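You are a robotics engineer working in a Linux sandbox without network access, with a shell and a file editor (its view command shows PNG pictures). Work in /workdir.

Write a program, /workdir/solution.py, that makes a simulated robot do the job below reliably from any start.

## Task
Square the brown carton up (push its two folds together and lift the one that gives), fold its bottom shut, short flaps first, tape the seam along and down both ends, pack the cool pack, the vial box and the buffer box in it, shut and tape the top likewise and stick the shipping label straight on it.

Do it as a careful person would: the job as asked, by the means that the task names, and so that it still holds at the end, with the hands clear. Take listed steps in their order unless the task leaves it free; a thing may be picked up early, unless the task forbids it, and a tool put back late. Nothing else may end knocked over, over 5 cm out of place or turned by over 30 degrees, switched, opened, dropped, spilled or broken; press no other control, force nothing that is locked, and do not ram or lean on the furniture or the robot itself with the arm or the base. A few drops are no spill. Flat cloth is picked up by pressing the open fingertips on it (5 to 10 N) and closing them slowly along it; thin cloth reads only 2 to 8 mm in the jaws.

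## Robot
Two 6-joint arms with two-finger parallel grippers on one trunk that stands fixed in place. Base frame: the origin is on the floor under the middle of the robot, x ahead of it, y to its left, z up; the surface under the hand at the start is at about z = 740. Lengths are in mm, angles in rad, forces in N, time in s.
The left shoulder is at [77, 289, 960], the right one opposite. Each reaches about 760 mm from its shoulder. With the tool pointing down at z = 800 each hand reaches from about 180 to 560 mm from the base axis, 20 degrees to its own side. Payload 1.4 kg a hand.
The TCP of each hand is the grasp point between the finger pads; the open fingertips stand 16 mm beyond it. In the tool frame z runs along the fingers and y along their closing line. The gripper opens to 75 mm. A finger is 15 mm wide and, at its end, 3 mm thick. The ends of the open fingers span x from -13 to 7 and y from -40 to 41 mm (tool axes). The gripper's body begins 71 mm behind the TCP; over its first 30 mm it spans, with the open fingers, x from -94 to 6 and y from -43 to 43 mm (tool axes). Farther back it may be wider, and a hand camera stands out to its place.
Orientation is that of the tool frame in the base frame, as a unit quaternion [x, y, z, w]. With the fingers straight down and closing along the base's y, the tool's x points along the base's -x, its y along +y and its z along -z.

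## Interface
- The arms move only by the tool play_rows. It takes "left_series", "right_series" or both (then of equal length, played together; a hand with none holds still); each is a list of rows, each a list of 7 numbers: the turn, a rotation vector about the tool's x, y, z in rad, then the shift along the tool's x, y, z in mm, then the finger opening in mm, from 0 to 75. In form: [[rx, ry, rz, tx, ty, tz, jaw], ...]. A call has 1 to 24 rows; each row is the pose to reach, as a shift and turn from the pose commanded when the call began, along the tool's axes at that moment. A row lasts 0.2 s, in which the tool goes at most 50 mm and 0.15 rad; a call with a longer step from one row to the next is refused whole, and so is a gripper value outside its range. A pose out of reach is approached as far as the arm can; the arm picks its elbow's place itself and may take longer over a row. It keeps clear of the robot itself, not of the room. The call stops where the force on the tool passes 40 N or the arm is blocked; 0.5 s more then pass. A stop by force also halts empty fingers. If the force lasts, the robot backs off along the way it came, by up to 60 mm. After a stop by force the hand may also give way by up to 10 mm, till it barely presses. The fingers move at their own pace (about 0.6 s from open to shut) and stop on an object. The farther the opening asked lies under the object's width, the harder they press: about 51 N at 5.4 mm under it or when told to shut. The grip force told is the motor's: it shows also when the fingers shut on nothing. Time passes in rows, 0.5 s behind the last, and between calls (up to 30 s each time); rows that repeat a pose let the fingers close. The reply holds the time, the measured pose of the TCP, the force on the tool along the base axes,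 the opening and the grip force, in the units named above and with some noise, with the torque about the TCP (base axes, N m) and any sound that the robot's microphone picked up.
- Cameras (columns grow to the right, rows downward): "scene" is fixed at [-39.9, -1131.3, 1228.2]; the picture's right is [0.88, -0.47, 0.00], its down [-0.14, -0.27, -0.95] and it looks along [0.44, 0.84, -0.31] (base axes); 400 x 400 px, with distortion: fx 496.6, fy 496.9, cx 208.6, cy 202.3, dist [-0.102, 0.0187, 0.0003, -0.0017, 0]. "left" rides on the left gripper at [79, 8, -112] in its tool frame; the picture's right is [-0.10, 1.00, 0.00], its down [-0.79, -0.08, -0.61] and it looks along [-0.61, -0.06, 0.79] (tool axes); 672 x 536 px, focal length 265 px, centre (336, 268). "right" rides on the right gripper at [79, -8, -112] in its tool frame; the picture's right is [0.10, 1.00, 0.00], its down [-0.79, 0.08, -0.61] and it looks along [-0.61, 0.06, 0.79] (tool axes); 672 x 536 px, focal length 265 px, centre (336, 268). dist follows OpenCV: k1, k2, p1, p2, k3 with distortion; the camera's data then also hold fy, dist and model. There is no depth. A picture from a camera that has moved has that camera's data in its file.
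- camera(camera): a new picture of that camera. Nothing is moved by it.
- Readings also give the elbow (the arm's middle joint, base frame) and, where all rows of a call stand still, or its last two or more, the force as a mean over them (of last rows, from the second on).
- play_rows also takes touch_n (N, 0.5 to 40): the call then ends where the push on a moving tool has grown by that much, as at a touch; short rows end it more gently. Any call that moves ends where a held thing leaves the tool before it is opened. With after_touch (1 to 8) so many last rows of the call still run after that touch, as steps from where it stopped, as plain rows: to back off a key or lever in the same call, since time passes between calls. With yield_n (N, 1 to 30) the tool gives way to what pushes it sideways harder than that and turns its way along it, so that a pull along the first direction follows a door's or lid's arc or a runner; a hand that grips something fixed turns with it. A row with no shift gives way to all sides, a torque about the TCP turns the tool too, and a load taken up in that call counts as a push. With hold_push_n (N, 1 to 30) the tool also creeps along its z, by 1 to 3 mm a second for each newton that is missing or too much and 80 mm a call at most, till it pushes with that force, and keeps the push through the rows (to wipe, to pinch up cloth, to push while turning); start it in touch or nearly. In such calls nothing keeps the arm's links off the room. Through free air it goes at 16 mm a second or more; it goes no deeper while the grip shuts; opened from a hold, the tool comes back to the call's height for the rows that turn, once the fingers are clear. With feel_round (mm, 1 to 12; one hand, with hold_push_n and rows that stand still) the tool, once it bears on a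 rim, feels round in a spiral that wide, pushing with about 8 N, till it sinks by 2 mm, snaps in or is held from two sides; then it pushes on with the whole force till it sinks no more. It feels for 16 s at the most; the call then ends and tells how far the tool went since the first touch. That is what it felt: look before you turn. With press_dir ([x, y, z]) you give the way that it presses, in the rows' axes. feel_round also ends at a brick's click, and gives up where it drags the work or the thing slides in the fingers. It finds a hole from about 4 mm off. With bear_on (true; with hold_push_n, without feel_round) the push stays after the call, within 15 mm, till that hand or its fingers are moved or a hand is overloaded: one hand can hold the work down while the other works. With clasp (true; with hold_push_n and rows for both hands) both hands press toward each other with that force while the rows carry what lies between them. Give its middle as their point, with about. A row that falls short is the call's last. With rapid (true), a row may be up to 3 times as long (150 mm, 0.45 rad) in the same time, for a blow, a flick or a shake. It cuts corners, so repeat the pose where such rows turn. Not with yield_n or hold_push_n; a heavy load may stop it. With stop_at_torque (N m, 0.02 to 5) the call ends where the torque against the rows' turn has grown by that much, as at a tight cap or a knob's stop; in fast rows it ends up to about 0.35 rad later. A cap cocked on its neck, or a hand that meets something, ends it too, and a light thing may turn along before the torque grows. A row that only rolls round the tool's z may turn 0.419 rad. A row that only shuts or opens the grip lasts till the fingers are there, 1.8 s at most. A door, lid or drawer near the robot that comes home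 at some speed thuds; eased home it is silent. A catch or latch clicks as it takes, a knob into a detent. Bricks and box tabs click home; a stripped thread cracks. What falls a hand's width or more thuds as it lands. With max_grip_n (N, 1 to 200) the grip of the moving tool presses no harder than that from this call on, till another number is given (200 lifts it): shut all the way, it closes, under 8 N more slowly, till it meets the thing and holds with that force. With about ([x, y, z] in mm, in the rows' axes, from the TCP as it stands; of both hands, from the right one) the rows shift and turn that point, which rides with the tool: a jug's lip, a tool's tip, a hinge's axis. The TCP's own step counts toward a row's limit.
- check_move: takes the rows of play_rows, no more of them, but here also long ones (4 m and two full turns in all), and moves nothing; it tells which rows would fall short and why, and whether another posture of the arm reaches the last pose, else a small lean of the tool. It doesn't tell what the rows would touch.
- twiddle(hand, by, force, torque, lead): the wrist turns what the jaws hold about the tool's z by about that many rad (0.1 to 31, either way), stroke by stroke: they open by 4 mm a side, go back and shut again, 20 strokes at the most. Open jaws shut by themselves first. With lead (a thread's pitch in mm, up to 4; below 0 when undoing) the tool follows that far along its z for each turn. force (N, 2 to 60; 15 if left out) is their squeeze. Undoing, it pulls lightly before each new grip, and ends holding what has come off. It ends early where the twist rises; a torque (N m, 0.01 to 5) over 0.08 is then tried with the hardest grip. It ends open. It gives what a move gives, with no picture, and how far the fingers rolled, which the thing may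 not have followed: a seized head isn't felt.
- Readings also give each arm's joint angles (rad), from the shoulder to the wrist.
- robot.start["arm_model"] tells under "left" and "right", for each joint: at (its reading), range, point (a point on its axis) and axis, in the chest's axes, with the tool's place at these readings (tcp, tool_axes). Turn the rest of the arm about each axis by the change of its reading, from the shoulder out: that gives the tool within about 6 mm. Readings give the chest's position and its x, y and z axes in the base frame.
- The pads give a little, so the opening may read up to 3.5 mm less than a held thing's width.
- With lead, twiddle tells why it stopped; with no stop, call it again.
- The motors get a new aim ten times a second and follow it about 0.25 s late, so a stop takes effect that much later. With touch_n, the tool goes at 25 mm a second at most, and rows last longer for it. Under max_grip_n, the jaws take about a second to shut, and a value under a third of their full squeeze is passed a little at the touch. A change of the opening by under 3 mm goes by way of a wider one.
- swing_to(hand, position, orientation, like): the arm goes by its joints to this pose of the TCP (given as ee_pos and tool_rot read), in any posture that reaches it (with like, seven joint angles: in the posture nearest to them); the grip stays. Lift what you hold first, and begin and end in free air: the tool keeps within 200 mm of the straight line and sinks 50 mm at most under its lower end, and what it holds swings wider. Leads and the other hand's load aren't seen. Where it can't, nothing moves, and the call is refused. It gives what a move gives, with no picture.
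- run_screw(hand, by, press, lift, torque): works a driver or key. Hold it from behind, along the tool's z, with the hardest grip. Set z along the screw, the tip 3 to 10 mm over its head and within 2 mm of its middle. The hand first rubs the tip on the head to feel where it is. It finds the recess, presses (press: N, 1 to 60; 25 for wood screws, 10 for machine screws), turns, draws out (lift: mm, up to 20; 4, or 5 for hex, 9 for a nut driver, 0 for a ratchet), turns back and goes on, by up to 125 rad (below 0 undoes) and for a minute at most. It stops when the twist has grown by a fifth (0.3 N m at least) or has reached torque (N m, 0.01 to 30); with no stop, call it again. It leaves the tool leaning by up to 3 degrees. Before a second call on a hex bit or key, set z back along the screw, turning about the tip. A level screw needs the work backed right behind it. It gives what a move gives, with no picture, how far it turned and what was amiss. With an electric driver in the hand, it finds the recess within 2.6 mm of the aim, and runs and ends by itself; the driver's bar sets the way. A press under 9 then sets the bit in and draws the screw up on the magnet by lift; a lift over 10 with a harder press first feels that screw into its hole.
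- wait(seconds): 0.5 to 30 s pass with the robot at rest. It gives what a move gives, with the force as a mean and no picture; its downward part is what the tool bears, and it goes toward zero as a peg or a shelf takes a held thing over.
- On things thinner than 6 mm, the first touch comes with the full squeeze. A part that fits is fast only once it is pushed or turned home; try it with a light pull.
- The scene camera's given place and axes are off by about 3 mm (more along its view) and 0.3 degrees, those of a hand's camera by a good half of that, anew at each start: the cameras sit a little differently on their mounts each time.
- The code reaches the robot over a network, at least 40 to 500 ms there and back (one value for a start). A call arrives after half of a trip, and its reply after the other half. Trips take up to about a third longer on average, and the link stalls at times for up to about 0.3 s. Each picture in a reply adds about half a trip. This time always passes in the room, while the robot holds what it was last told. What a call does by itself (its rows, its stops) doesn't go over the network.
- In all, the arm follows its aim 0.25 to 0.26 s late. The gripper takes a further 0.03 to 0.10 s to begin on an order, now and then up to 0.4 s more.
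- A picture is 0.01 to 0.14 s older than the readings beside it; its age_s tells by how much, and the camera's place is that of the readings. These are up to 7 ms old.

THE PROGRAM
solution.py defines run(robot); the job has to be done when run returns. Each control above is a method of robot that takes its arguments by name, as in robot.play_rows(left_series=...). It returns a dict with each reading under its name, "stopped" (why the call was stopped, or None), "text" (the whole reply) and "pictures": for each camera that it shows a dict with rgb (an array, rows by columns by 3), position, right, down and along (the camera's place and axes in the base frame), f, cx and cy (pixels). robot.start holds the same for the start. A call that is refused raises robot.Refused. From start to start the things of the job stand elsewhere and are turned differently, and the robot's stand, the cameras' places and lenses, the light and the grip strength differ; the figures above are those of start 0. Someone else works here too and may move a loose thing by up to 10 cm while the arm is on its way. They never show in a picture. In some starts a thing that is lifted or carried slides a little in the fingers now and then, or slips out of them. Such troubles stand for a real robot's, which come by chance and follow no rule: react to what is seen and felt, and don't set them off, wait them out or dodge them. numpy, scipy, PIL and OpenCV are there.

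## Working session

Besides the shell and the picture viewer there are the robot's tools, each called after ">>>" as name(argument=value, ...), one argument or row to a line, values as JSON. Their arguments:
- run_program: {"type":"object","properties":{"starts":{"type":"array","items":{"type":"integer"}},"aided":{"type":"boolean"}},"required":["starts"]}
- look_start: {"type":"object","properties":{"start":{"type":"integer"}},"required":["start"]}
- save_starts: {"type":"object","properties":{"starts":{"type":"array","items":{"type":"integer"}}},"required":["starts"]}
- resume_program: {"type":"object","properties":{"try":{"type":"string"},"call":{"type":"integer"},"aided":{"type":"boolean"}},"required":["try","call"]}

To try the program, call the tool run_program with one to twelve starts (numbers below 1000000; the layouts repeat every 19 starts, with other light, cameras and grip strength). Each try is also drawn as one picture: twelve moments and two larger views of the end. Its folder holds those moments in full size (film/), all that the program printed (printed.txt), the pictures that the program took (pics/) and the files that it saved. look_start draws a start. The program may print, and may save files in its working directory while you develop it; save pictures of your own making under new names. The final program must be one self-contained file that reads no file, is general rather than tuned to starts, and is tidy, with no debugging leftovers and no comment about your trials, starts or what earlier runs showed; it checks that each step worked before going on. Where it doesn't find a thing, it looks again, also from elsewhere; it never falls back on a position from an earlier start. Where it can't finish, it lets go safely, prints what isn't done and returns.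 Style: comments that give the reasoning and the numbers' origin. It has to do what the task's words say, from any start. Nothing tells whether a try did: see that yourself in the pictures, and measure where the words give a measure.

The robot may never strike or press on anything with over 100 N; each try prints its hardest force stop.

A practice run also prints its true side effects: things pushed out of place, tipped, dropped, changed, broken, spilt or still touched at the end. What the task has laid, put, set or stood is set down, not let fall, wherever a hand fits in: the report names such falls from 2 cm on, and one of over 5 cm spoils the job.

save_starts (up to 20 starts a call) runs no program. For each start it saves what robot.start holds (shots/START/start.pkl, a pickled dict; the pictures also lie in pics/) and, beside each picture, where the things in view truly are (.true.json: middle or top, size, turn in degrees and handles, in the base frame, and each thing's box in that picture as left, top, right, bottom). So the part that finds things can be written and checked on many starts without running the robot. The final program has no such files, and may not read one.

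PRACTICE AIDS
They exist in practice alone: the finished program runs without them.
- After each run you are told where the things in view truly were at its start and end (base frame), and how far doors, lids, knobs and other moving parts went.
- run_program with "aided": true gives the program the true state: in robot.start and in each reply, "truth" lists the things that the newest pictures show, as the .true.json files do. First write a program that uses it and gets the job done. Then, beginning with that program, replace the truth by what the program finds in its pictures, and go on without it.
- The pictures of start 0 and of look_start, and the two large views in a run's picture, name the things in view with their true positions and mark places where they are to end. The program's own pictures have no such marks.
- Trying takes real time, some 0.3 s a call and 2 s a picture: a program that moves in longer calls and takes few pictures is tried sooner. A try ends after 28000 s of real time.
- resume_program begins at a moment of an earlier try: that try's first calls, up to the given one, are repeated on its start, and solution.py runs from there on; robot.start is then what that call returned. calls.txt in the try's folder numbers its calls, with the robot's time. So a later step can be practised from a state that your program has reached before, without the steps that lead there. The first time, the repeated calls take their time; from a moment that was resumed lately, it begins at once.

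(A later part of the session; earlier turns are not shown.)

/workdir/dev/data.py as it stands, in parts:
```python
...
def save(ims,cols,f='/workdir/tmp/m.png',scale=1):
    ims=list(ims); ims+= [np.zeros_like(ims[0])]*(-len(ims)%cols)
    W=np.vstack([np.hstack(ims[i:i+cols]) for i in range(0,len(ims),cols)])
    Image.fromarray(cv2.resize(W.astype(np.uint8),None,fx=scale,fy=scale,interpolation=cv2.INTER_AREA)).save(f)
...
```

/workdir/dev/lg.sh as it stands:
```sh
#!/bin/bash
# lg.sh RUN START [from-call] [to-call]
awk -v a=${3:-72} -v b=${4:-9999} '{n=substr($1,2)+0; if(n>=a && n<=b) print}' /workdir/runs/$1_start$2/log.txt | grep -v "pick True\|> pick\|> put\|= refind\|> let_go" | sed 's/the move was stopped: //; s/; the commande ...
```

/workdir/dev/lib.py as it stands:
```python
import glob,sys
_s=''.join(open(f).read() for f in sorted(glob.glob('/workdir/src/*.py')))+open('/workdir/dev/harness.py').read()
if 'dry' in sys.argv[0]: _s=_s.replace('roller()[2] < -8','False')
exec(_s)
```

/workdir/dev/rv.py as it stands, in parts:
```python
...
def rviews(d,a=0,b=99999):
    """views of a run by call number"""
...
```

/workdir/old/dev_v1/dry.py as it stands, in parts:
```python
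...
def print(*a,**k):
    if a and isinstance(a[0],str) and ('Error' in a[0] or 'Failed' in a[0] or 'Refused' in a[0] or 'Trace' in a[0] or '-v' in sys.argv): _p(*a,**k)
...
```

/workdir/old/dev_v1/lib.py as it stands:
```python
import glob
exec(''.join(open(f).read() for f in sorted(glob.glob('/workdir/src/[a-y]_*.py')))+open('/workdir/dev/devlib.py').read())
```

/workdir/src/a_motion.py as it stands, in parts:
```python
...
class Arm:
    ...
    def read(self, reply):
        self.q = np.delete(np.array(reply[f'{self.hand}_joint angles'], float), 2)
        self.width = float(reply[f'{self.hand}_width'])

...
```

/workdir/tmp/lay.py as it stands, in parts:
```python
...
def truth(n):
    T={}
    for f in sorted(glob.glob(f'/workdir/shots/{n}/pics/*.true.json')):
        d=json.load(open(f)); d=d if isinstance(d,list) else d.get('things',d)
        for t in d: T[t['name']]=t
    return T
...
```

```bash
cd /workdir && cat dev/harness.py; cat dev/rv.py; cat tmp/t6.py; cat dev/sub.py
```

```text
# ================================================================ DEV HARNESS
import pickle, os, sys, time, glob, types, traceback
cv2.setNumThreads(1)
np.set_printoptions(precision=1,suppress=True,linewidth=200)
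_m=sys.modules['sol']=types.ModuleType('sol')
for _k,_v in list(globals().items()):
    if isinstance(_v,type) and _v.__module__==Pose.__module__ and _k!='Pose' and _v.__module__!='builtins' or _k in('Shape','Flat','Box','Item','Gun','Label','Block','Ground','Plan','Arm','ArmErrors','View'): _v.__module__='sol'; setattr(_m,_k,_v)
Pose.__module__='sol'; _m.Pose=Pose
D=types.SimpleNamespace(n=0,t=0,truth={},fresh={},views=[],states={},step=0,body=None,plan=None,log=None,depth=0,calls=[],stop=None,cap=1000)
def note(*a):
    if D.log: print(f'#{D.n} t{D.t:.0f}','  '*D.depth,*a,file=D.log,flush=True)
class Spy:
    def __init__(s,robot): s.r=robot; s.start=robot.start; s.Refused=robot.Refused; s.see(robot.start)
    def see(s,r):
        D.t=r.get('t',D.t)
        for t in r.get('truth') or []: D.truth[t['name']]=t; D.fresh[t['name']]=D.n
        if 'left_joint angles' in r: D.key=(round(r['t'],1),*r['left_joint angles'])
        else: D.key=None
    def __getattr__(s,name):
        def f(**k):
            if D.n>D.cap: raise SystemExit
            r=getattr(s.r,name)(**k); D.n+=1; s.see(r)
            if name!='camera':
                D.calls.append((D.n,{a:b for a,b in r.items() if a not in('pictures','truth','text')},{a.hand:(a.goal.copy(),a.push.copy()) for a in D.body.both}))
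                if r.get('heard'): note('heard',r['heard'])
                if r.get('stopped'): note('STOPPED',r['stopped'])
            return r
        return f
def keep():
    b=D.body
    if D.key and D.plan and not any(a.push.any() for a in b.both):
        D.states[D.key]=pickle.dumps(dict(n=D.n,step=D.step,arms=b.arms,things=b.things,plan={k:v for k,v in vars(D.plan).items() if k not in('ground','zone')},truth=D.truth))
def dump():
    pickle.dump(D.states,open('states.pkl','wb')); pickle.dump(D.views,open('views.pkl','wb')); pickle.dump(D.calls,open('calls.pkl','wb'))
    if D.plan: pickle.dump((D.plan.ground.room.astype(np.float16),D.plan.zone),open('plan.pkl','wb'))
def tpose(t,z=None): return Pose((*t['centre'][:2],t['centre'][2] if z is None else z),rz(rad(t.get('yaw',0))))
def flat_truth(T):
    if 'brown carton' in T: t=T['brown carton']; return Pose((*t['centre'][:2],TABLE),rz(rad(t['yaw']+90)))
    for k,off in (('left',35),('back',-150),('right',-185)):
        w=T.get(f'brown carton {k} wall')
        if w: Q=rz(np.arctan2(-w['axis'][1],-w['axis'][0])); return Pose(vec(*w['centre'][:2],TABLE)-Q@(0,off,0),Q)
def off(s,T=None):
    T=T or D.truth
    if s is None: return 'none'
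    o='%s %.1f° s%.2f'%(s.frame.p[:2],deg(s.frame.yaw),s.support)
    try:
        if isinstance(s,Box):
            o=s.stance+' '+o+' sk %.1f fl %s'%(deg(s.x[4]),deg(s.x[5:]).round())
            l,r=(vec(*T[f'brown carton {k} wall']['centre']) for k in('left','right')); d=l-r
            o+=' | err %s %.1f° walls %s'%(s.middle.p-(l+r)/2,deg(wrap(s.frame.yaw-np.arctan2(d[1],d[0])+np.pi/2,np.pi)),T['brown carton left wall']['now'])
            for e in('bottom','top'): o+=' '+e[0]+' '+','.join('%d'%T[f'brown carton {k} {e} flap']['now'] for k in('left','right','front','back'))
            return o
        if isinstance(s,Flat): F,per=flat_truth(T),2*np.pi
        elif isinstance(s,Gun): F,per=tpose(T['red tape gun']),2*np.pi
        elif isinstance(s,Label): F,per=tpose(T['shipping label'])@Pose(R=rz(np.pi/2)),np.pi
        else: F,per=tpose(T[s.name]),np.pi
        return o+' | err %s %.1f°'%(s.frame.p[:2]-F.p[:2],deg(wrap(s.frame.yaw-F.yaw,per)))
    except (KeyError,AttributeError): return o
def brief(x):
    if isinstance(x,Arm): return x.hand
    if isinstance(x,Pose): return '%s@%.0f'%(x.p.round(),deg(x.yaw))
    if isinstance(x,Shape): return off(x)
    if isinstance(x,(str,bool,int,float,np.bool_)): return str(x)
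    if isinstance(x,np.ndarray) and x.size<8: return str(x)
    if isinstance(x,tuple) and x and isinstance(x[0],Shape): return off(x[0])
    return ''
def traced(name,args=True,save=False):
    f=globals()[name]
    def g(*a,**k):
        if save: keep()
        if args: note('>',name,*[brief(x) for x in a if not isinstance(x,Shape)])
        if D.stop==name: raise SystemExit
        D.depth+=1; n=D.n
        try: r=f(*a,**k)
        finally: D.depth-=1
        if isinstance(r,list): note('=',name,*r)
        elif brief(r): note('=',name,*([] if args else [x for x in a if isinstance(x,str)]+[f'(from {n})']),brief(r))
        return r
    globals()[name]=g
for _k in 'pick put haul drag push_folds_together raise_walls bend_again clasp steer fold_short_flaps fold_long_flaps hold_down tape_half lay_in peel stick smooth search let_go review'.split(): traced(_k,save=True)
for _k in 'refind measure taped_halves seen_inside stuck_label'.split(): traced(_k,False,True)
_gauge=gauge_gun
def gauge_gun(b):
    g=b.right.grasp; _gauge(b); t=D.truth.get('red tape gun')
    note('gauge',(g.inv()@b.right.grasp).p,t and ((b.right.pose@b.right.grasp).inv()@t['centre']-(0,0,29),t['tilt']),b.right.width)
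_stays=stays; _fit=fit
def stays(body,name,*arms):
    global fit
    t=body.things[name]; o=[]
    def fit(*a,**k):
        s=_fit(*a,**k); o.append('s%.2f %s'%(s.support,(s.frame.p-t.frame.p)[:2])); return s
    try: r=_stays(body,name,*arms)
    finally: fit=_fit
    note('confirm' if r else 'MOVED',name,*o,'||',off(t).split('|')[-1][:26]); return r
_settle=Body.settle
def _set(b,*arms,**k):
    r=b.right
    if r.thing and r.thing.name=='tape gun' and b.left.push.any():
        f=lambda:b.things['carton'].lid.inv()@r.pose@r.grasp@Gun.ROLLER
        p=f(); _settle(b,*arms,**k); note('roller',p,'>',f())
    else: _settle(b,*arms,**k)
Body.settle=_set
_snap=snap_view
def snap_view(body,arm):
    v=_snap(body,arm); D.views.append(dict(n=D.n,hand=arm.hand,f=v.f,q=v.q,lean=v.lean,weight=v.weight,hidden=cv2.imencode('.png',np.uint8(v.hidden))[1],x=arm.errors.x,white=arm.white,truth={k:t for k,t in D.truth.items() if D.fresh.get(k)==D.n},things=pickle.dumps(body.things))); return v
_attempt=attempt
def attempt(body,step,*a):
    def traced_step(*a):
        try: return step(*a)
        except (Failed,body.robot.Refused) as e: note('FAILED',e,' < '.join(f'{f.name}:{f.lineno}' for f in traceback.extract_tb(e.__traceback__)[::-1] if f.name not in('g','traced_step'))); raise
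    D.step=step.__name__; note('STEP',D.step); keep()
    if D.stop==D.step: raise SystemExit
    r=_attempt(body,traced_step,*a)
    if D.step=='survey' and r[0]:
        D.plan=r[1]; note('places',D.plan.places['stilts'].p,brief(D.plan.places['flat']))
        for k,s in body.things.items():
            if isinstance(s,Shape): note(k,off(s))
    dump(); return r
_run=run; _Body=Body; _survey=survey
def resume(robot,body):
    for f in sorted(glob.glob('/workdir/runs/*/states.pkl'),key=os.path.getmtime,reverse=True):
        try: S=pickle.load(open(f,'rb'))
        except Exception: continue
        if D.key in S: break
    else: raise RuntimeError('no state')
    S=pickle.loads(S[D.key]); D.n=S['n']; D.truth=S['truth']|D.truth
    for h,a in body.arms.items(): vars(a).update(vars(S['arms'][h]))
    body.things=S['things']; plan=Plan.__new__(Plan); vars(plan).update(S['plan']); plan.ground=Ground.__new__(Ground); plan.ground.grid=whole_table()
    room,plan.zone=pickle.load(open(f.replace('states','plan'),'rb')); plan.ground.room=room.astype(np.float32); D.plan=plan
    return S['step']
def run(robot):
    global Body,survey
    D.log=open('log.txt','w'); spy=Spy(robot); t0=time.time(); body=D.body=_Body(spy); Body=lambda r:body
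    try:
        if D.t>0:
            step=resume(robot,body); names=[s.__name__ for _,s in STEPS]
            if 'custom' in globals(): return custom(body,D.plan)
            del STEPS[:names.index(step) if step in names else len(names)]
            def survey(*a): return D.plan
        _run(spy)
    except SystemExit: print('dev stop')
    except Exception: traceback.print_exc(); note(traceback.format_exc())
    finally: keep(); dump(); import resource; note('end real %.0f cpu %.0f rss %.0f'%(time.time()-t0,time.process_time(),resource.getrusage(0).ru_maxrss/1e3))
exec(open('/workdir/dev/data.py').read())
def rviews(d,a=0,b=99999):
    """views of a run by call number"""
    S=pickle.load(open(f'/workdir/runs/{d}/views.pkl','rb'))
    files=[f for f in sorted(glob.glob(f'/workdir/runs/{d}/pics/*.png'),key=lambda f:int(os.path.basename(f).split('_')[0])) if '/000_' not in f]
    files=files[len(files)-len(S):] if len(files)>=len(S) else None
    out={}
    for s,f in zip(S,files):
        if a<=s['n']<=b:
            assert s['hand'] in f
            arm=Arm.__new__(Arm); arm.hand=s['hand']; arm.side=SIDE[arm.hand]; arm.errors=ArmErrors(arm.hand); arm.errors.x=s['x']; arm.white=s['white']
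            v=View.__new__(View); v.arm=arm; v.rgb=np.array(Image.open(f).convert('RGB')); v.f=s['f']; v.q=s['q']; v.lean=s['lean']; v.weight=s['weight']; v.tones={}
            v.hidden=cv2.imdecode(s['hidden'],0)>0; v.update(); v.truth=s['truth']; v.things=pickle.loads(s['things']); v.n=s['n']; out[s['n']]=v
    return out
def true_box(T,stance):
    l,r=(vec(*T[f'brown carton {k} wall']['centre']) for k in('left','right')); d=l-r
    yaw=wrap(np.arctan2(d[1],d[0])-np.pi/2,np.pi); m=(l+r)/2
    return Box(Pose((*m[:2],TABLE),rz(yaw)),stance)
def rstate(d,n):
    S=[pickle.loads(s) for s in pickle.load(open(f'/workdir/runs/{d}/states.pkl','rb')).values()]
    s=min(S,key=lambda s:abs(s['n']-n)); b=Body.__new__(Body); b.arms=s['arms']; b.both=b.left,b.right=tuple(b.arms.values()); b.things=s['things']; b.heard=[]
    return b,s
def synth(b,arm,pose):
    v=View.__new__(View); v.arm=arm; v.f=265.; v.q=arm.joints(pose); v.lean=np.zeros(6); v.weight=arm.weight(v.q); v.update(); arm.width=75; v.hidden=v.robot_mask(b); return v
def info(v,shape):
    solids=shape.solids(); blend,pixels,normals=outline(v,solids); count=len(shape.x)
    if not len(pixels): return np.zeros((count,count)),0
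    points=blend@np.vstack(solids); local=(points-v.pose.p)@v.pose.R
    bp=np.c_[normals,-(normals*local[:,:2]).sum(axis=1)/local[:,2]]@v.pose.R.T*v.f/local[:,2:]
    S=np.c_[(bp*(blend@shape.slopes())).sum(axis=2).T,np.cross(bp,points-v.pose.p)/1000,-bp]
    B=S.T@S*0.1
    sh=np.linalg.solve(B[count:,count:]+np.diag([1/36]*3+[1/4]*3),B[count:,:count]).T
    return B[:count,:count]-sh@B[count:,:count],len(pixels)
exec(open('/workdir/dev/rv.py').read())
ims=[]
for spec in sys.argv[1:]:
    d,n=spec.split(':'); n=int(n)
    V=rviews(d,n-2,n)
    for v in list(V.values())[-2:]:
        ims.append(cv2.resize(v.rgb[0:270,190:480][::-1,::-1],None,fx=1.2,fy=1.2)); cv2.putText(ims[-1],f'{d[4:]} {v.n} {v.arm.hand}',(3,14),0,.5,(255,255,0),1)
save([np.clip(i*1.35,0,255) for i in ims],4)
def sub(f,a,b):
    f='/workdir/'+f; s=open(f).read(); assert s.count(a)==1,(f,a,s.count(a)); open(f,'w').write(s.replace(a,b))
```

```bash
cd /workdir && W=200 dev/lg.sh 076 1 250 9999 | tail -70
```

```text
#255 t572 gauge [ 2. -0. -3.1] (array([-4.6, -5.7, 3.1]), 95) 22.0
#257 t576 roller [ 2.5 -137.2 -45.4] > [ 0.6 -140. -51.5]
#258 t580 heard rip, rip
#260 t583 roller [ 5.6 -117.7 27.1] > [ 0.6 -118. 22.3]
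#262 t586 roller [ -3.3 -85.4 16. ] > [ -0.3 -87.7 24.6]
#264 t591 heard rip
#266 t595 heard rip
#267 t598 heard rip, rip
#269 t604 heard snap
#281 t628 = measure (from 277) stilts [385.5 -0.3] 3.0° s0.96 sk -1.7 fl [90. 90. 92. 90.] | err [-0.5 -5.3 0. ] 0.4° walls 88.1 b 90,90,90,90 t 0,0,-1,1
#281 t628 = taped_halves False True
#281 t628 > steer [388. 0. 740.] 2.04219235289097 [78.5 38. 0. ] [1. 0. 0.]
#284 t636 confirm carton s0.75 [1.5 1. ] s0.75 [1.5 1. ] || err [-0.5 -5.3 0. ] 0.4°
#294 t661 = measure (from 291) stilts [376.5 -2.6] -37.7° s0.92 sk -2.8 fl [90. 90. 92. 91.] | err [ 0. -6.1 0.3] 0.8° walls 88.1 b 90,90,90,90 t 0,0,0,0
#294 t661 = taped_halves False False
#294 t661 > steer [388. 0. 740.] 0.657830254620773 [-25. 113.5 0. ] [0. 1. 0.]
#297 t668 confirm carton s0.79 [1.1 0.6] s0.80 [1.1 0.6] || err [ 0. -6.1 0.3] 0.8°
#306 t688 = measure (from 303) stilts [381.7 1.1] 4.1° s0.92 sk -1.8 fl [90. 90. 91. 90.] | err [-0.3 -5.4 0.6] 0.5° walls 88.1 b 90,90,90,90 t 0,0,0,0
#306 t688 = taped_halves True False
#306 t688 > hold_down 
#308 t695 confirm carton s0.94 [0.8 1.3] s0.93 [0.8 1.3] || err [-0.3 -5.4 0.6] 0.5°
#312 t702 > tape_half 
#318 t714 confirm tape gun s0.94 [ 0.2 -0.1] s0.94 [ 0.2 -0.1] || err [ 4.1 -5.8] 1.2°
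#323 t725 STOPPED stopped in row 11 (right hand): the held thing left the tool
#325 t727 FAILED stopped in row 11 (right hand): the held thing left the tool play:433 < move:437 < tape_half:2075 < seal:2160 < seal_bottom:2687
#333 t744 = measure (from 330) stilts [381.5 1.1] 4.2° s0.97 sk -1.7 fl [90. 90. 90. 89.] | err [-0.5 -5.4 0.5] 0.6° walls 88.1 b 90,90,90,90 t 0,0,0,0
#335 t750 > search tape gun [ 400.7 -417. 740. ] 1
#355 t793 FAILED the tape gun is not to be seen search:1448 < refind:1456 < pick:1565 < <genexpr>:2021 < take_gun:2021 < station_gun:2569 < seal_bottom:2686
#362 t810 = measure (from 359) stilts [381.6 0.9] 4.2° s0.94 sk -1.7 fl [90. 90. 90. 89.] | err [-0.4 -5.6 0.4] 0.6° walls 88.1 b 90,90,90,90 t 0,0,0,0
#364 t815 > search tape gun [ 400.7 -417. 740. ] 1
#384 t859 FAILED the tape gun is not to be seen search:1448 < refind:1456 < pick:1565 < <genexpr>:2021 < take_gun:2021 < station_gun:2569 < seal_bottom:2686
#388 t868 STEP return_gun
#392 t874 > search tape gun [ 400.7 -417. 740. ] 1
#413 t920 FAILED the tape gun is not to be seen search:1448 < refind:1456 < return_gun:2726
#419 t936 > search tape gun [ 400.7 -417. 740. ] 1
#440 t983 FAILED the tape gun is not to be seen search:1448 < refind:1456 < return_gun:2726
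#446 t999 > search tape gun [ 400.7 -417. 740. ] 1
#467 t1046 FAILED the tape gun is not to be seen search:1448 < refind:1456 < return_gun:2726
#470 t1058 end real 1607 cpu 89 rss 294
```

```bash
cd /workdir && cat src/j_tape.py; cat > tmp/t15.py <<'E'
exec(open('/workdir/dev/rv.py').read())
d=sys.argv[1]; V=rviews(d,int(sys.argv[2]),int(sys.argv[3]))
ims=[]
for v in V.values():
    im=v.rgb.copy(); cv2.putText(im,f'{v.n} {v.arm.hand}',(3,24),0,.8,(255,255,0),2); ims.append(cv2.resize(im,None,fx=.7,fy=.7))
    for k,t in v.truth.items():
        if len(sys.argv)>4 and sys.argv[4] in k: print(v.n,k,{a:b for a,b in t.items() if a not in('name','box')})
save(ims,3)
E
python3 tmp/t15.py 076_start1 318 345 gun
```

```text
# -------------------------------------------------------------------- taping

# Grips on the gun's handle. The wrist reaches the one for taping only once the gun lies turned
# to the left, so the other one carries it to such a station and home again.
CARRY, GRIP = Pose((-76, -18, 28), DOWN), Pose((-38, -18, 28), axes(-Z, X))
GUN_JAW = 60.0
ROLLER_RADIUS = 11.5
WALL = -(LONG + BOARD + ROLLER_RADIUS)      # the roller's middle while it touches the right end wall


def gun_frame(lid, y, z):
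    """The gun upright in the seam's plane, leaning 5 degrees to the right, with its roller at y, z of the lid."""
    turn = rx(rad(5)) @ np.column_stack([-Z, -Y, -X])
    return lid @ Pose(vec(0, y, z) - turn @ Gun.ROLLER, turn)


def take_gun(body, grip):
    if not any(pick(body, Gun.name, body.right, grip, GUN_JAW) for _ in range(4)):
        raise Failed('the tape gun cannot be taken')


def carry_gun(body, frame):
    take_gun(body, CARRY)
    put(body, body.right, frame, GUN_JAW)


def gauge_gun(body):
    """Measures by its hub how far the gun has slid in the fingers."""
    right, level = body.right, Pose((0, 0, TABLE))
    view, gun = snap_view(body, right), Gun(level)
    view.pose = level @ right.grasp.inv() @ right.errors.mount()
    gun.spread[:4] = 12, 1, 0.01, 8
    if fit(gun, [view], (60, 40, 24, 16, 10, 6, 4)).support > 0.4:
        right.hold(right.thing, right.grasp @ level.inv() @ gun.frame)
    check_hold(right)


def hold_down(body):
    """Lays the left hand's fingers across the seam of the shut carton."""
    left, B = body.left, hinge_frame(body.things['carton'])
    travel(body, {left: left.eased(flap_pose(left, B, 90, 48) + (0, 60, 15))}, 0)
    confirm(body, 'carton', left)
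    body.move({left: [flap_pose(left, B, 90, off) for off in (33, 15)]}, 20)
    body.settle(left)
    body.press({left: (FLAP_POINT['left'], [(flap_pose(left, B, 90, off), -force * Z)
                                            for off, force in ((9, 0), (5, 1), (3, 4), (3, 10), (3, 16))])})


def tape_half(body):
    """With the left hand on the lid: rolls tape up the right end wall and along the seam to 30 mm
    beyond its middle, tears it off there and lays the gun down again."""
    left, right = body.both
    lid, on_lid = body.things['carton'].lid, left.meant
    take_gun(body, GRIP)
    station = right.thing.frame

    def at(y, z):
        return right.carrying(gun_frame(lid, y, z))

    def roll(rows, held=False):
        plans = {right: (right.grasp @ Gun.ROLLER, [(at(y, z), lid.R @ (0, along, up)) for y, z, along, up in rows])}
        if held:    # 24 N on the lid keep the carton from sliding or tipping under the roller's 7.5 N
            plans[left] = FLAP_POINT['left'], [(on_lid, lid.R @ (0, -0.4 * row[2], -24)) for row in rows]
        body.press(plans)

    def on_top(ys):
        return [(y, ROLLER_RADIUS, 1, -8) for y in ys]

    def roller():
        return lid.inv() @ right.pose @ right.grasp @ Gun.ROLLER

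    body.move({right: [right.eased(right.meant + 40 * Z), at(-260, 40)]}, 25)
    gauge_gun(body)
    body.move({right: [at(-165, -20), at(WALL - 14, -52)]}, 25)
    body.settle(right, within=2)
    roll([(WALL - off, -52, force, 0) for off, force in ((8, 0), (2, 0.5), (0, 3), (0, 7), (0, 7.5))]
         + [(WALL, z, 7.5, 1.5) for z in np.r_[np.linspace(-46, -12, 6), -12]], held=True)
    # The roller cannot climb over the edge under pressure, so it goes round that in the air, against
    # the tape's pull of about 1 N. It lands well on the long flaps, which end 6 mm short of the wall.
    wall = np.clip(roller()[1], WALL - 3, WALL + 8)
    body.heard.clear()
    roll([(wall + y, z, along, 1) for y, z, along in ((0, -12, 3), (-3, -9, 0), (-5, 0, 0), (-5, 10, 0), (-4, 19, 0), (-2, 21, 0))], held=True)
    body.settle(right, within=3, tries=2)
    roll([(wall + y, z, 1, 0.5) for y, z in ((5, 21), (13, 21), (21, 20), (26, 18))], held=True)
    body.settle(right, within=3, tries=1)
    roll([(wall + 26, z, 1, -force) for z, force in ((14, 0), (ROLLER_RADIUS, 1), (ROLLER_RADIUS, 4), (ROLLER_RADIUS, 7))]
         + on_top([wall + 26]), held=True)
    if roller()[2] < -8 or 'snap' in str(body.heard):
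        raise Failed('the roller has not come over the edge')
    roll(on_top(np.linspace(wall + 31, -45, 9)))
    body.press({left: (FLAP_POINT['left'], [(on_lid + up * Z, -force * Z) for up, force in ((0, 16), (0, 8), (2, 1), (10, 0), (28, 0))])})
    body.move({left: [left.eased(on_lid + (-18, 90, 62))]})
    roll(on_top(np.linspace(-39, 30, 12)))
    # Lifting the gun and taking it back draws the tape over the blade.
    roll([(30, z, 0, -force) for z, force in ((ROLLER_RADIUS, 4), (12, 0), (25, 0), (45, 0))])
    body.move({right: [at(-140, 70), at(-260, 60), right.eased(right.carrying(station) + 110 * Z)]}, 25)
    put(body, right, station, GUN_JAW)


def tail_shows(wall, views):
    """How much redder the middle of an end wall is than its sides: bare card in the shade
    comes too near to the tape's own colour."""
    grid, contrasts = plane(wall, (-56, 8), (57, 36)), [0]
    for view in views:
        colours, seen = view.sample(view.rgb, grid)
        if seen.mean() > 0.9 and (wall.inv() @ view.pose.p)[2] > 40:
            redness = np.median(np.log((colours[..., 0] + 4.0) / (colours[..., 2] + 4.0)), axis=1)
            contrasts.append(np.median(redness[21:36]) - np.median(np.r_[redness[:10], redness[-10:]]))
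    return max(contrasts)


def taped_halves(box, views):
    """For the left and the right half: whether tape lies on both sides of the seam all along it,
    and down the end wall. The tape is 48 mm wide."""
    halves = []
    for turn in (0, np.pi):
        lid = box.lid @ Pose(R=rz(turn))
        seam = vote(views, 'tape', plane(lid, (-14, 4), (14, 100))).reshape(2, 7, 4, 12).mean(axis=(1, 3))
        halves.append(seam.min() > 0.6 and tail_shows(lid @ Pose((0, LONG + BOARD, 0), rx(-np.pi / 2)), views) > 0.08)
    return halves


def in_place(box, place):
    return abs(box.frame.yaw) < rad(7) and np.linalg.norm(box.frame.p - place) < 20


def align(body, place):
    """Brings the carton square to the robot and to its place, if it stands too far off."""
    for _ in range(4):
        box = body.things['carton']
        if in_place(box, place):
            return
        steer(body, place, -box.frame.yaw, *END_WALLS)
        measure(body, body.things['carton'])
    raise Failed('the carton cannot be brought to its place')


def seal(body, place, packed):
    """Shuts and tapes the upper end. The gun reaches the right end only, so the carton is turned
    round between the halves. Over an empty carton the short flaps are bent so far that they
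    stay level; over a packed one they have to be held."""
    bent = False
    for _ in range(12):
        box, views = measure(body, body.things['carton'])
        left, right = taped_halves(box, views)
        if left or right:
            box.x[5:] = SHUT
        long_open = box.x[7:].max() < rad(25)
        if left and right:
            return
        if right and abs(box.frame.yaw) < rad(15) and np.linalg.norm(box.frame.p - place) < 35:
            steer(body, place, rad(120) - box.frame.yaw, *LONG_WALLS)
        elif not in_place(box, place):
            steer(body, place, -box.frame.yaw, *END_WALLS)
        elif left:
            hold_down(body)
            tape_half(body)
        elif long_open and (not bent or box.x[5:7].min() < rad(25)):
            fold_short_flaps(body, 103 if packed else 152)
            bent = True
        else:
            fold_long_flaps(body, packed and long_open)
            tape_half(body)
    raise Failed('the tape does not hold')
318 red tape gun {'centre': [379.0, -456.0, 769.0], 'size': [307.0, 125.0, 58.0], 'yaw': 64.0, 'tilt': 0, 'foot_top_z': [740.0, 798.0], 'handles': [[355.0, -548.0, 769.0]]}
335 red tape gun {'centre': [389.0, -601.0, 789.0], 'size': [307.0, 125.0, 58.0], 'yaw': 77.0, 'tilt': 90, 'foot_top_z': [676.0, 903.0], 'handles': [[368.0, -691.0, 772.0]]}
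337 red tape gun {'centre': [387.0, -599.0, 789.0], 'size': [307.0, 125.0, 58.0], 'yaw': 82.0, 'tilt': 90, 'foot_top_z': [676.0, 903.0], 'handles': [[374.0, -692.0, 772.0]]}
339 red tape gun {'centre': [387.0, -599.0, 789.0], 'size': [307.0, 125.0, 58.0], 'yaw': 82.0, 'tilt': 90, 'foot_top_z': [676.0, 903.0], 'handles': [[374.0, -692.0, 772.0]]}
341 red tape gun {'centre': [387.0, -599.0, 789.0], 'size': [307.0, 125.0, 58.0], 'yaw': 82.0, 'tilt': 90, 'foot_top_z': [676.0, 903.0], 'handles': [[374.0, -692.0, 772.0]]}
343 red tape gun {'centre': [387.0, -599.0, 789.0], 'size': [307.0, 125.0, 58.0], 'yaw': 82.0, 'tilt': 90, 'foot_top_z': [676.0, 903.0], 'handles': [[374.0, -692.0, 772.0]]}
```

View /workdir/tmp/m.png

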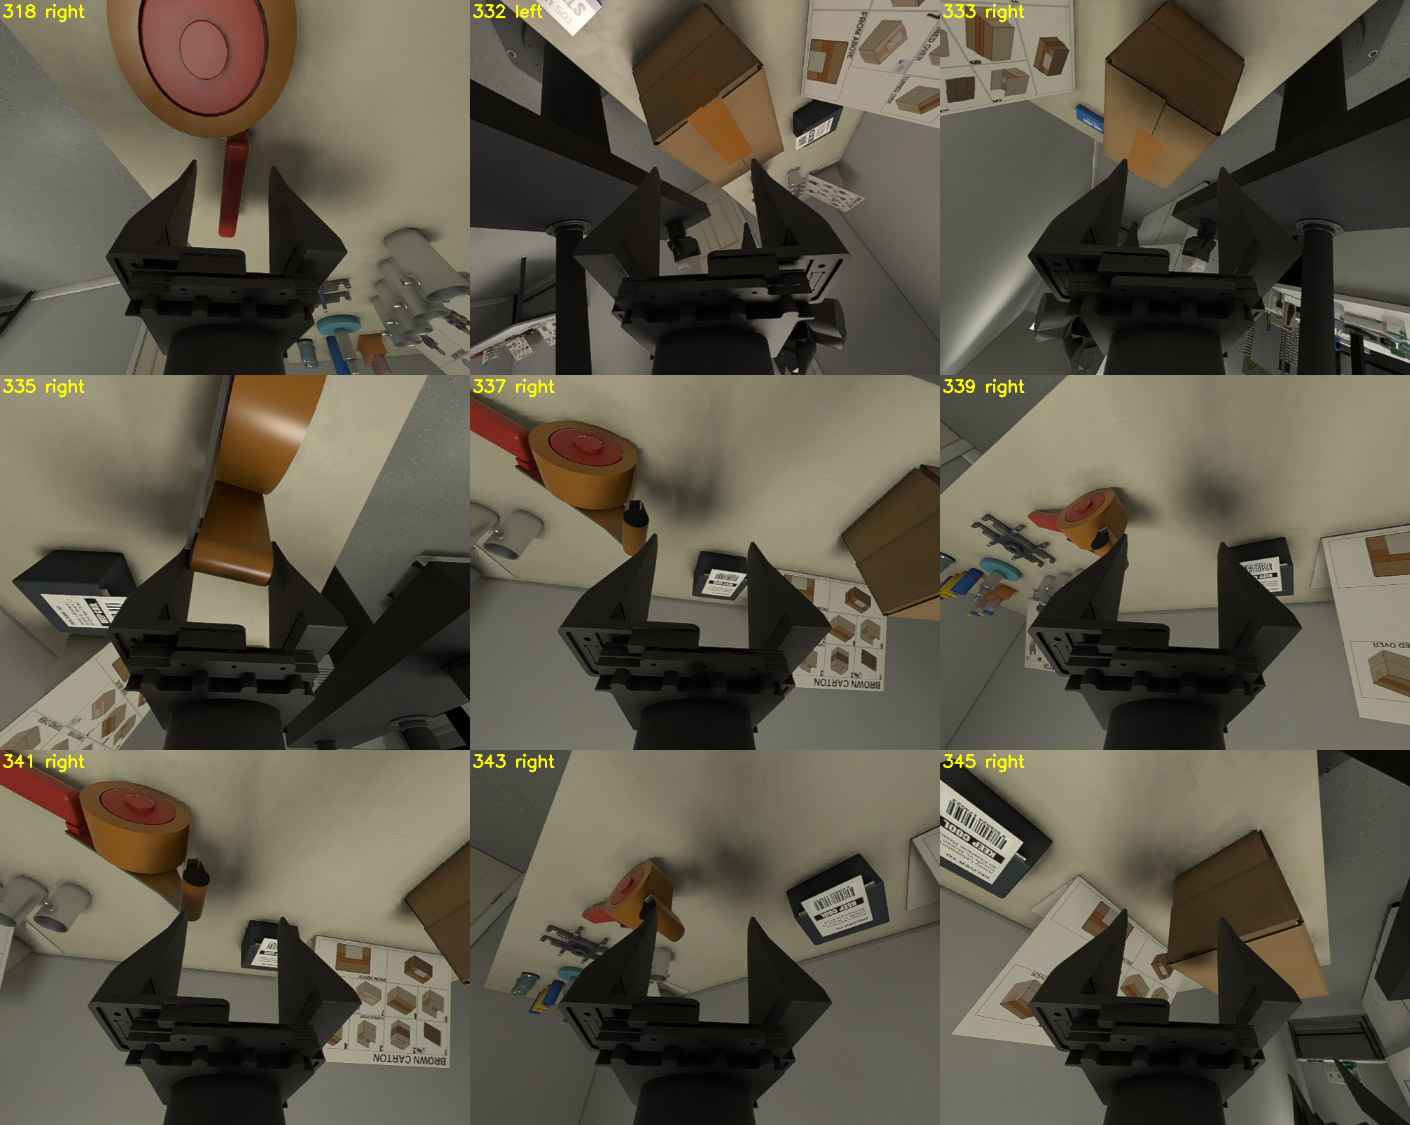

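```bash
cd /workdir && grep -H "held thing left\|slipped" runs/*/log.txt | grep -v "STOPPED" | cut -c1-230; echo; grep -l "held thing left" runs/*/calls.txt runs/*/printed.txt 2>/dev/null | head -30; ls runs/076_start1 | head -20; ls runs | wc -l
```

```text
runs/074_start7/log.txt:#120 t252  FAILED the move was stopped: stopped in row 4 (left hand): the held thing left the tool; the commanded pose is now the measured one play:429 < move:433 < pick:1521 < park:2420 < <genexpr>:2476 < 
runs/075_start10/log.txt:#566 t1297  FAILED a long flap has slipped from under the hand fold_long_flaps:1944 < seal:2081 < seal_top:2602
runs/075_start12/log.txt:#696 t1555  FAILED a long flap has slipped from under the hand fold_long_flaps:1944 < seal:2081 < seal_top:2602
runs/075_start13/log.txt:#350 t723  FAILED a long flap has slipped from under the hand fold_long_flaps:1944 < seal:2081 < seal_bottom:2585
runs/075_start3/log.txt:#220 t455  FAILED a long flap has slipped from under the hand fold_long_flaps:1944 < seal:2081 < seal_bottom:2585
runs/075_start3/log.txt:#785 t1576  FAILED a long flap has slipped from under the hand fold_long_flaps:1944 < seal:2081 < seal_top:2602
runs/075_start3/log.txt:#814 t1628  FAILED a long flap has slipped from under the hand fold_long_flaps:1944 < seal:2081 < seal_top:2602
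runs/075_start7/log.txt:#237 t525  FAILED the move was stopped: stopped in row 16 (right hand): the held thing left the tool; the commanded pose is now the measured one play:429 < move:433 < tape_half:2015 < seal:2082 < seal_botto
runs/075_start9/log.txt:#276 t565  FAILED a long flap has slipped from under the hand fold_long_flaps:1944 < seal:2081 < seal_bottom:2585
runs/076_start0/log.txt:#472 t1075  FAILED the move was stopped: stopped in row 4 (left hand): the held thing left the tool; the commanded pose is now the measured one play:433 < move:437 < pick:1585 < pack:2293 < pack_items:2699
runs/076_start1/log.txt:#325 t727  FAILED the move was stopped: stopped in row 11 (right hand): the held thing left the tool; the commanded pose is now the measured one play:433 < move:437 < tape_half:2075 < seal:2160 < seal_botto
runs/076_start5/log.txt:#440 t848  FAILED the vial box has slipped out check_hold:1593 < pick:1587 < pack:2293 < pack_items:2699

runs/074_start7/printed.txt
runs/075_start7/printed.txt
runs/076_start0/printed.txt
runs/076_start1/printed.txt
calls.pkl
calls.txt
film
film.png
log.txt
pics
plan.pkl
printed.txt
solution.py
states.pkl
views.pkl
115
```

```bash
cd /workdir && cat tmp/t5.py; python3 tmp/t5.py 076_start1 319 326 right; sed -n 318,326p runs/076_start1/calls.txt | cut -c1-400; grep -H "gauge" runs/07[4-6]*/log.txt | cut -c1-150 | awk '{$1=$1};1' | sed 's/runs\///; s/\/log.txt//' | head -90
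```

```text
import sys; sys.path.insert(0,'/workdir/dev')
from lib import *
np.set_printoptions(precision=0,suppress=True,linewidth=220)
d,a,b,h=sys.argv[1],int(sys.argv[2]),int(sys.argv[3]),sys.argv[4]
for n,r,g in pickle.load(open(f'/workdir/runs/{d}/calls.pkl','rb')):
    if a<=n<=b and 'left_width' in r:
        q=np.delete(np.array(r[h+'_joint angles']),2); p=forward(h,q); G=forward(h,g[h][0])
        print(n,'t%.1f'%r['t'],p.p,'goal',G.p,'dq',1000*(q-g[h][0]),'push',1000*g[h][1],'F',np.array(r[h+'_ft_force']),r.get('heard') or '',[(k[:30],v) for k,v in r.items() if k not in ('t','stopped','heard','call') and not k.startswith(('left_','right_','chest'))])
319 t716.1 [ 378. -487.  763.] goal [ 378. -489.  813.] dq [   4.   99.   60. -160.    3.    3.] push [0. 0. 0. 0. 0. 0.] F [ 0. -0.  2.]  [('right joints allow a turn abou', [0.524, -3.665])]
320 t718.3 [ 378. -487.  761.] goal [ 378. -489.  763.] dq [ 4.  3.  4. -6.  1.  5.] push [0. 0. 0. 0. 0. 0.] F [-1.  1.  2.]  [('right joints allow a turn abou', [0.524, -3.665])]
321 t720.2 [ 381. -488.  787.] goal [ 378. -489.  763.] dq [  6. -50. -28.  76.  -2.   5.] push [0. 0. 0. 0. 0. 0.] F [ 1. -1. -7.]  [('right joints allow a turn abou', [0.524, -3.665])]
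322 t721.7 [ 381. -488.  834.] goal [ 379. -489.  788.] dq [  6. -80. -72. 155.   2.   6.] push [0. 0. 0. 0. 0. 0.] F [-0.  0. -6.]  [('right joints allow a turn abou', [0.524, -3.665])]
323 t724.8 [ 404. -431.  969.] goal [ 380. -489.  834.] dq [ 238. -635.  347. -334.  129. -279.] push [0. 0. 0. 0. 0. 0.] F [-3.  1. -4.]  [('right joints allow a turn abou', [0.873, -3.316]), ('stopped in row 11 (right hand)', 'the held thing left the tool; the commanded pose is now the measured one')]
324 t725.9 [ 403. -432.  969.] goal [ 420. -304. 1126.] dq [-325.  551. -389.  805.  267.  995.] push [0. 0. 0. 0. 0. 0.] F [-3.  2. -2.]  []
325 t727.0 [ 404. -431.  969.] goal [ 420. -304. 1126.] dq [-324.  551. -389.  805.  267.  995.] push [0. 0. 0. 0. 0. 0.] F [1. 0. 1.]  []
326 t728.6 [ 404. -431.  969.] goal [ 403. -432.  969.] dq [ 1. -0.  0.  0.  0.  0.] push [0. 0. 0. 0. 0. 0.] F [-0.  0. -0.]  [('left joints allow a turn about', [3.142, -1.047])]
318 713.9 s camera
319 716.1 s play_rows
320 718.3 s play_rows
321 720.2 s play_rows
322 721.7 s play_rows
323 724.8 s play_rows
324 725.9 s swing_to
325 727.0 s swing_to
326 728.6 s play_rows
074_start7:#319 t616 gauge [ 0.9 -0.1 1.5] (array([-4.9, 1. , -1.6]), 92) 21.9
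075_start10:#235 t545 gauge [-0.2 -0.3 0.6] (array([-1.2, 2. , -2.4]), 91) 21.8
075_start10:#296 t668 gauge [-0.2 -0.5 1.4] (array([-2.2, 2.8, -2.7]), 91) 21.6
075_start10:#358 t811 gauge [-0.3 -0.5 1.7] (array([-1.9, 2.5, -2.1]), 90) 22.2
075_start10:#611 t1386 gauge [ 0.2 -0. 1.9] (array([-2.9, 1.8, -2.2]), 92) 21.9
075_start10:#681 t1555 gauge [ 0.5 -0.2 1.9] (array([-2.1, 1.5, -2.1]), 91) 21.9
075_start12:#303 t647 gauge [ 1.4 -0.3 0.4] (array([-1.3, -1.5, -3.5]), 90) 21.7
075_start12:#363 t787 gauge [ 1.1 -0. 1. ] (array([ 0.5, -1.3, -3.9]), 91) 21.9
075_start12:#431 t938 gauge [ 1.1 -0.3 1.1] (array([-0.2, -0.5, -3.7]), 89) 21.8
075_start12:#492 t1080 gauge [ 1. -0.1 1.1] (array([-0.8, -1.8, -3.8]), 90) 21.9
075_start12:#741 t1644 gauge [ 1.8 -0.2 1.7] (array([-0.8, -1.5, -3.5]), 91) 21.7
075_start12:#809 t1810 gauge [ 1.6 -0.2 2.3] (array([-0.6, -2.2, -3.5]), 91) 21.9
075_start13:#306 t640 gauge [ 0.9 -0.1 1.3] (array([-1.2, 0.1, -2. ]), 91) 21.9
075_start13:#397 t802 gauge [ 1.6 -0. 2. ] (array([-1. , 1.9, -2.2]), 91) 21.9
075_start16:#246 t506 gauge [-1.1 0. 1. ] (array([-2.7, 1.7, -1.1]), 92) 22.1
075_start16:#313 t642 gauge [0. 0. 1.2] (array([-2.8, 1.5, -1.2]), 92) 21.9
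075_start16:#537 t1100 gauge [ 1. -0. 1.5] (array([-1.2, 1.4, -1.1]), 91) 22.0
075_start16:#605 t1247 gauge [ 1.2 -0. 1.4] (array([-2.5, 1.7, -1.5]), 91) 21.6
075_start3:#266 t536 gauge [-0.1 -0. 1. ] (array([-2.7, -5. , 0.2]), 91) 22.0
075_start3:#338 t682 gauge [ 0.8 -0.1 1.5] (array([-2.9, -4.4, -1.1]), 90) 21.8
075_start3:#395 t789 gauge [1.3 0. 1.6] (array([-2.9, -5. , -1. ]), 90) 21.9
075_start3:#452 t897 gauge [ 0.7 -0.2 1.8] (array([-2.6, -5.3, -1.7]), 90) 21.9
075_start3:#524 t1031 gauge [ 1.6 0.3 -3. ] (array([-2.4, -4.5, 1.4]), 94) 21.7
075_start3:#855 t1704 gauge [-0.6 -0.1 1.6] (array([-2.3, -4.3, -0.1]), 91) 21.7
075_start3:#932 t1873 gauge [-0.8 0.1 1.2] (array([-2.1, -7.5, -0.6]), 91) 21.6
075_start3:#1001 t2023 gauge [ 1.4 0. -2.8] (array([-2.3, -4.4, 0.1]), 93) 21.5
075_start3:#1062 t2159 gauge [1. 0.1 1.4] (array([-1.4, -4.4, -0.3]), 92) 22.0
075_start3:#1122 t2295 gauge [ 1.3 -0.1 1.2] (array([-2.1, -3.8, -0.8]), 91) 21.9
075_start3:#1179 t2429 gauge [-0.2 0.1 2. ] (array([-1.9, -4.2, -0.9]), 91) 21.8
075_start7:#314 t669 gauge [ 0.1 -0. 1.4] (array([-5.1, 1.1, -2.8]), 93) 21.6
075_start7:#374 t806 gauge [1.1 0. 2.3] (array([-6.2, 0.3, -2.8]), 92) 21.8
075_start7:#458 t999 gauge [ 1. -0.1 2.3] (array([-5.9, 0.9, -2.8]), 92) 21.6
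075_start9:#323 t646 gauge [ 1.1 -0.1 0.5] (array([-1.2, -2.8, 0.2]), 91) 21.8
075_start9:#382 t762 gauge [ 0.4 -0.1 0.8] (array([-1.1, -4.7, 0.2]), 91) 21.9
075_start9:#455 t904 gauge [ 0. -0.1 1.4] (array([-1.7, -3. , -0.1]), 91) 21.8
075_start9:#517 t1025 gauge [ 0.5 -0.1 1. ] (array([-2.3, -2.7, -0.7]), 91) 21.8
075_start9:#590 t1169 gauge [ 1.6 -0. 1.6] (array([-2.5, -3. , -0.4]), 91) 21.6
075_start9:#649 t1284 gauge [0.6 0. 1.1] (array([-1.8, -3.3, -0.5]), 91) 22.0
075_start9:#718 t1423 gauge [-0.1 -0.1 1.5] (array([-1.9, -2.5, -0.5]), 90) 21.7
075_start9:#777 t1539 gauge [-0.2 -0. 1.2] (array([-1.8, -3.1, -0.1]), 91) 22.1
075_start9:#845 t1675 gauge [ 1.1 -0.1 1. ] (array([-1.6, -4.8, -0.2]), 91) 21.8
075_start9:#906 t1794 gauge [0.6 0.1 1.4] (array([-1.7, -3. , -0.2]), 92) 21.7
075_start9:#975 t1936 gauge [1.2 0.1 1.5] (array([-1.3, -2.9, -0.3]), 91) 21.9
075_start9:#1046 t2102 gauge [-0.2 -0.1 1.5] (array([-1.8, -3.4, -0. ]), 91) 21.7
075_start9:#1286 t2613 gauge [-0.1 -0. 1.5] (array([-1.1, -4.7, -0.1]), 91) 21.9
075_start9:#1356 t2766 gauge [0.5 0.1 2.2] (array([-1.6, -3.1, -1. ]), 92) 21.7
075_start9:#1431 t2934 gauge [-0.1 -0.2 2.1] (array([-3.1, -3.1, -1. ]), 90) 21.9
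075_start9:#1500 t3085 gauge [ 0.4 -0. 1.4] (array([-1.8, -2.2, -0.7]), 92) 21.9
075_start9:#1573 t3255 gauge [-0.3 -0.1 2.4] (array([-1.9, -2.2, -1. ]), 91) 21.8
076_start0:#290 t653 gauge [ 0.1 -0.2 1.3] (array([-2.2, 2.6, -1.3]), 91) 21.8
076_start0:#365 t821 gauge [-0.1 -0.3 1.9] (array([-1.9, 3.1, -1.5]), 90) 21.6
076_start0:#611 t1396 gauge [-0.5 -0.1 3. ] (array([-2.5, 1.9, -1.7]), 91) 21.8
076_start0:#684 t1568 gauge [-0.3 -0.2 2. ] (array([-2.4, 2.9, -1.1]), 91) 22.2
076_start1:#255 t572 gauge [ 2. -0. -3.1] (array([-4.6, -5.7, 3.1]), 95) 22.0
076_start17:#279 t592 gauge [-0.1 -0.1 1.1] (array([ 0.7, -1.5, -2.4]), 90) 22.1
076_start17:#356 t760 gauge [ 0.9 -0.1 1.2] (array([ 0.5, -2.8, -2.2]), 90) 21.5
076_start18:#338 t627 gauge [ 1.4 -0.3 1.8] (array([ 2. , 2.4, -0.5]), 90) 22.1
076_start18:#413 t776 gauge [ 1.5 -0.4 1.4] (array([ 1.9, 2.1, -0.5]), 90) 21.8
076_start18:#664 t1261 gauge [ 1.3 -0.3 1.5] (array([ 1.5, 2.8, -1.2]), 91) 21.9
076_start18:#741 t1412 gauge [ 1.7 -0.2 2.5] (array([ 1.3, 1.4, -0.3]), 90) 21.9
076_start2:#254 t600 gauge [0.8 0. 1.7] (array([-1.2, -5.8, 1.8]), 91) 21.9
076_start2:#329 t774 gauge [-0.3 -0. 1.9] (array([-1.4, -5.3, 1.6]), 90) 21.9
076_start2:#545 t1295 gauge [0.2 0.1 1.8] (array([-1.5, -5.8, 2.2]), 92) 21.9
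076_start2:#620 t1468 gauge [-0.2 -0.1 2.1] (array([-0.4, -6.1, 0.3]), 91) 22.2
076_start4:#321 t594 gauge [ 0.8 -0.4 0.6] (array([-1.4, 2.3, 0.2]), 91) 21.7
076_start4:#391 t730 gauge [ 0.6 -0.1 0.7] (array([-1. , 2.7, 0.2]), 90) 21.8
076_start4:#672 t1266 gauge [-0.3 -0.5 1.7] (array([-2.1, 2.9, -0.3]), 91) 22.0
076_start4:#749 t1415 gauge [ 1.5 -0.4 1.8] (array([-1.2, 1.8, 0.3]), 90) 21.7
076_start5:#260 t498 gauge [-0.3 -0.3 1. ] (array([-1.7, -4.4, -2. ]), 91) 21.6
076_start5:#332 t637 gauge [ 3.3 0.2 -6.2] (array([-3.8, -4.4, -0.3]), 96) 21.9
076_start8:#238 t548 gauge [ 1.2 -0.2 1.9] (array([-0.1, 2.3, -0.8]), 91) 21.8
076_start8:#309 t708 gauge [ 1.3 -0.1 1.6] (array([ 0.3, 2. , -0.6]), 91) 21.6
076_start8:#546 t1255 gauge [-0.3 -0.2 1.5] (array([-0.1, 2.4, -1. ]), 91) 21.9
076_start8:#622 t1429 gauge [ 0.3 -0.1 1.6] (array([ 0.1, 0.5, -0.8]), 91) 21.6
```

```bash
cd /workdir && W=220 dev/lg.sh 076 5 395 9999 | head -60; grep -n "^#7[0-9] \|^#6[0-9] " runs/076_start5/log.txt | cut -c1-200 | head
```

```text
#396 t764 = measure (from 393) upright [372.9 20. ] 0.3° s0.97 sk -0.2 fl [ 3. 3. 0. -1.] | err [-0.1 -4. -0.5] -0.2° walls 90.1 b 91,91,90,90 t 1,1,0,0
#404 t778 confirm cool pack s0.83 [0.6 0.8] s0.83 [0.7 0.8] || err [-0.2 -3.4] 0.3°
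#409 t786 > lay_in left
#411 t792 confirm carton s0.96 [-1.5 0.2] s0.96 [-1.5 0.2] || err [-0.1 -4. -0.5] -0.2
#422 t813 = seen_inside cool pack (from 420) True
#426 t822 = measure (from 422) upright [372.7 19.7] 0.3° s0.95 sk -0.1 fl [ 2. 2. 0. -1.] | err [-0.3 -4.3 -0.6] -0.2° walls 90.1 b 90,90,90,90 t 1,1,0,0
#434 t838 confirm vial box s0.80 [0.3 0.1] s0.80 [0.3 0.1] || err [1.4 2.1] 0.0°
#440 t848 FAILED the vial box has slipped out check_hold:1593 < pick:1587 < pack:2293 < pack_items:2699
#445 t860 = measure (from 442) upright [372.8 19.8] 0.3° s0.93 sk -0.2 fl [ 2. 2. 0. -1.] | err [-0.2 -4.2 -0.8] -0.2° walls 90.1 b 90,90,90,90 t 1,1,0,0
#454 t877 confirm vial box s0.77 [-0. -0.9] s0.77 [-0. -0.9] || err [2.4 2.3] -0.0°
#460 t887 > lay_in left
#463 t897 confirm carton s0.99 [-1.4 -0. ] s0.99 [-1.4 -0. ] || err [-0.2 -4.2 -0.8] -0.2
#472 t916 = seen_inside vial box (from 470) True
#476 t925 = measure (from 472) upright [372.8 19.8] 0.3° s0.96 sk -0.0 fl [ 1. 1. 0. -1.] | err [-0.2 -4.2 -1. ] -0.2° walls 90.1 b 90,90,90,90 t 1,1,0,0
#476 t925 > haul buffer box
#478 t930 MOVED buffer box s0.05 [-3.3 -5.2] s0.60 [27.2 -6.1] || err [ 0.5 -5.5] -0.1°
#478 t930 FAILED the buffer box is not where it was confirm:1473 < slide:1623 < haul:2238 < pack:2288 < pack_items:2699
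#482 t941 = measure (from 479) upright [372.9 19.7] 0.3° s0.92 sk -0.2 fl [ 1. 1. 0. -1.] | err [-0.1 -4.3 -1.1] -0.2° walls 90.1 b 90,90,90,90 t 1,1,0,0
#482 t941 > haul buffer box
#484 t946 MOVED buffer box s0.00 [0. 0.] s0.09 [-11.3 11.5] || err [ 0.5 -5.5] -0.1°
#484 t946 FAILED the buffer box is not where it was confirm:1473 < slide:1623 < haul:2238 < pack:2288 < pack_items:2699
#488 t957 = measure (from 485) upright [372.7 19.9] 0.3° s0.90 sk -0.1 fl [ 1. 1. 0. -1.] | err [-0.3 -4.1 -1.2] -0.2° walls 90.1 b 90,90,90,90 t 1,1,0,0
#488 t957 > haul buffer box
#490 t962 MOVED buffer box s0.06 [ 3.1 -3. ] s0.58 [26.1 -5.5] || err [ 0.5 -5.5] -0.1°
#490 t962 FAILED the buffer box is not where it was confirm:1473 < slide:1623 < haul:2238 < pack:2288 < pack_items:2699
#494 t972 = measure (from 491) upright [372.8 19.8] 0.3° s0.91 sk -0.1 fl [ 0. 1. 0. -1.] | err [-0.2 -4.2 -1.3] -0.2° walls 90.1 b 90,90,90,90 t 1,1,0,0
#494 t972 > haul buffer box
#496 t978 MOVED buffer box s0.04 [-5.1 6.3] s0.07 [-8.7 9.8] || err [ 0.5 -5.5] -0.1°
#496 t978 FAILED the buffer box is not where it was confirm:1473 < slide:1623 < haul:2238 < pack:2288 < pack_items:2699
#500 t988 = measure (from 497) upright [372.7 19.8] 0.3° s0.87 sk -0.1 fl [ 0. 1. 0. -1.] | err [-0.3 -4.2 -1.4] -0.2° walls 90.1 b 90,90,90,90 t 1,1,0,0
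#500 t988 > haul buffer box
#502 t994 MOVED buffer box s0.04 [ 7.1 -6.7] s0.55 [32.1 -7.2] || err [ 0.5 -5.5] -0.1°
#502 t994 FAILED the buffer box is not where it was confirm:1473 < slide:1623 < haul:2238 < pack:2288 < pack_items:2699
#506 t1004 = measure (from 503) upright [372.8 19.8] 0.3° s0.89 sk -0.2 fl [ 0. 0. 0. -1.] | err [-0.2 -4.2 -1.5] -0.2° walls 90.1 b 90,90,90,90 t 1,1,0,0
#506 t1004 > haul buffer box
#508 t1009 MOVED buffer box s0.00 [0. 0.] s0.07 [-10.3 14.2] || err [ 0.5 -5.5] -0.1°
#508 t1009 FAILED the buffer box is not where it was confirm:1473 < slide:1623 < haul:2238 < pack:2288 < pack_items:2699
#509 t1014 STEP return_gun
#520 t1028 confirm tape gun s0.88 [-0. 0.] s0.88 [0. 0.] || err [-3.4 -3.5] -0.0°
#537 t1055 end real 1675 cpu 97 rss 295
2:#70 t121  places [388.   0. 740.] [378. -85. 740.]@0
3:#70 t121  carton [449.7 -14.8] 1.9° s1.00 | err [-0.3 -4.8] -0.1°
4:#70 t121  tape gun [ 486.9 -404.9] 10.1° s0.99 | err [-2.1 -3.9] 0.1°
5:#70 t121  label [ 647.8 -280.5] -0.3° s0.97 | err [-2.2 -5.5] -0.3°
6:#70 t121  cool pack [458.2 325.8] 167.9° s0.76 | err [ 1.2 -4.2] -0.1°
7:#70 t121  vial box [438.2 208.1] 162.6° s0.60 | err [ 1.2 -3.9] -0.4°
8:#70 t121  buffer box [649.4 201.3] 38.8° s0.90 | err [ 1.4 -4.7] -0.2°
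9:#70 t121  STEP square_up
10:#70 t121  > drag  [378. -85. 740.]@0
11:#73 t152    confirm carton s1.00 [-0.4 -0.1] s1.00 [-0.4 -0.1] ||  err [-0.3 -4.8] -0.1°
```

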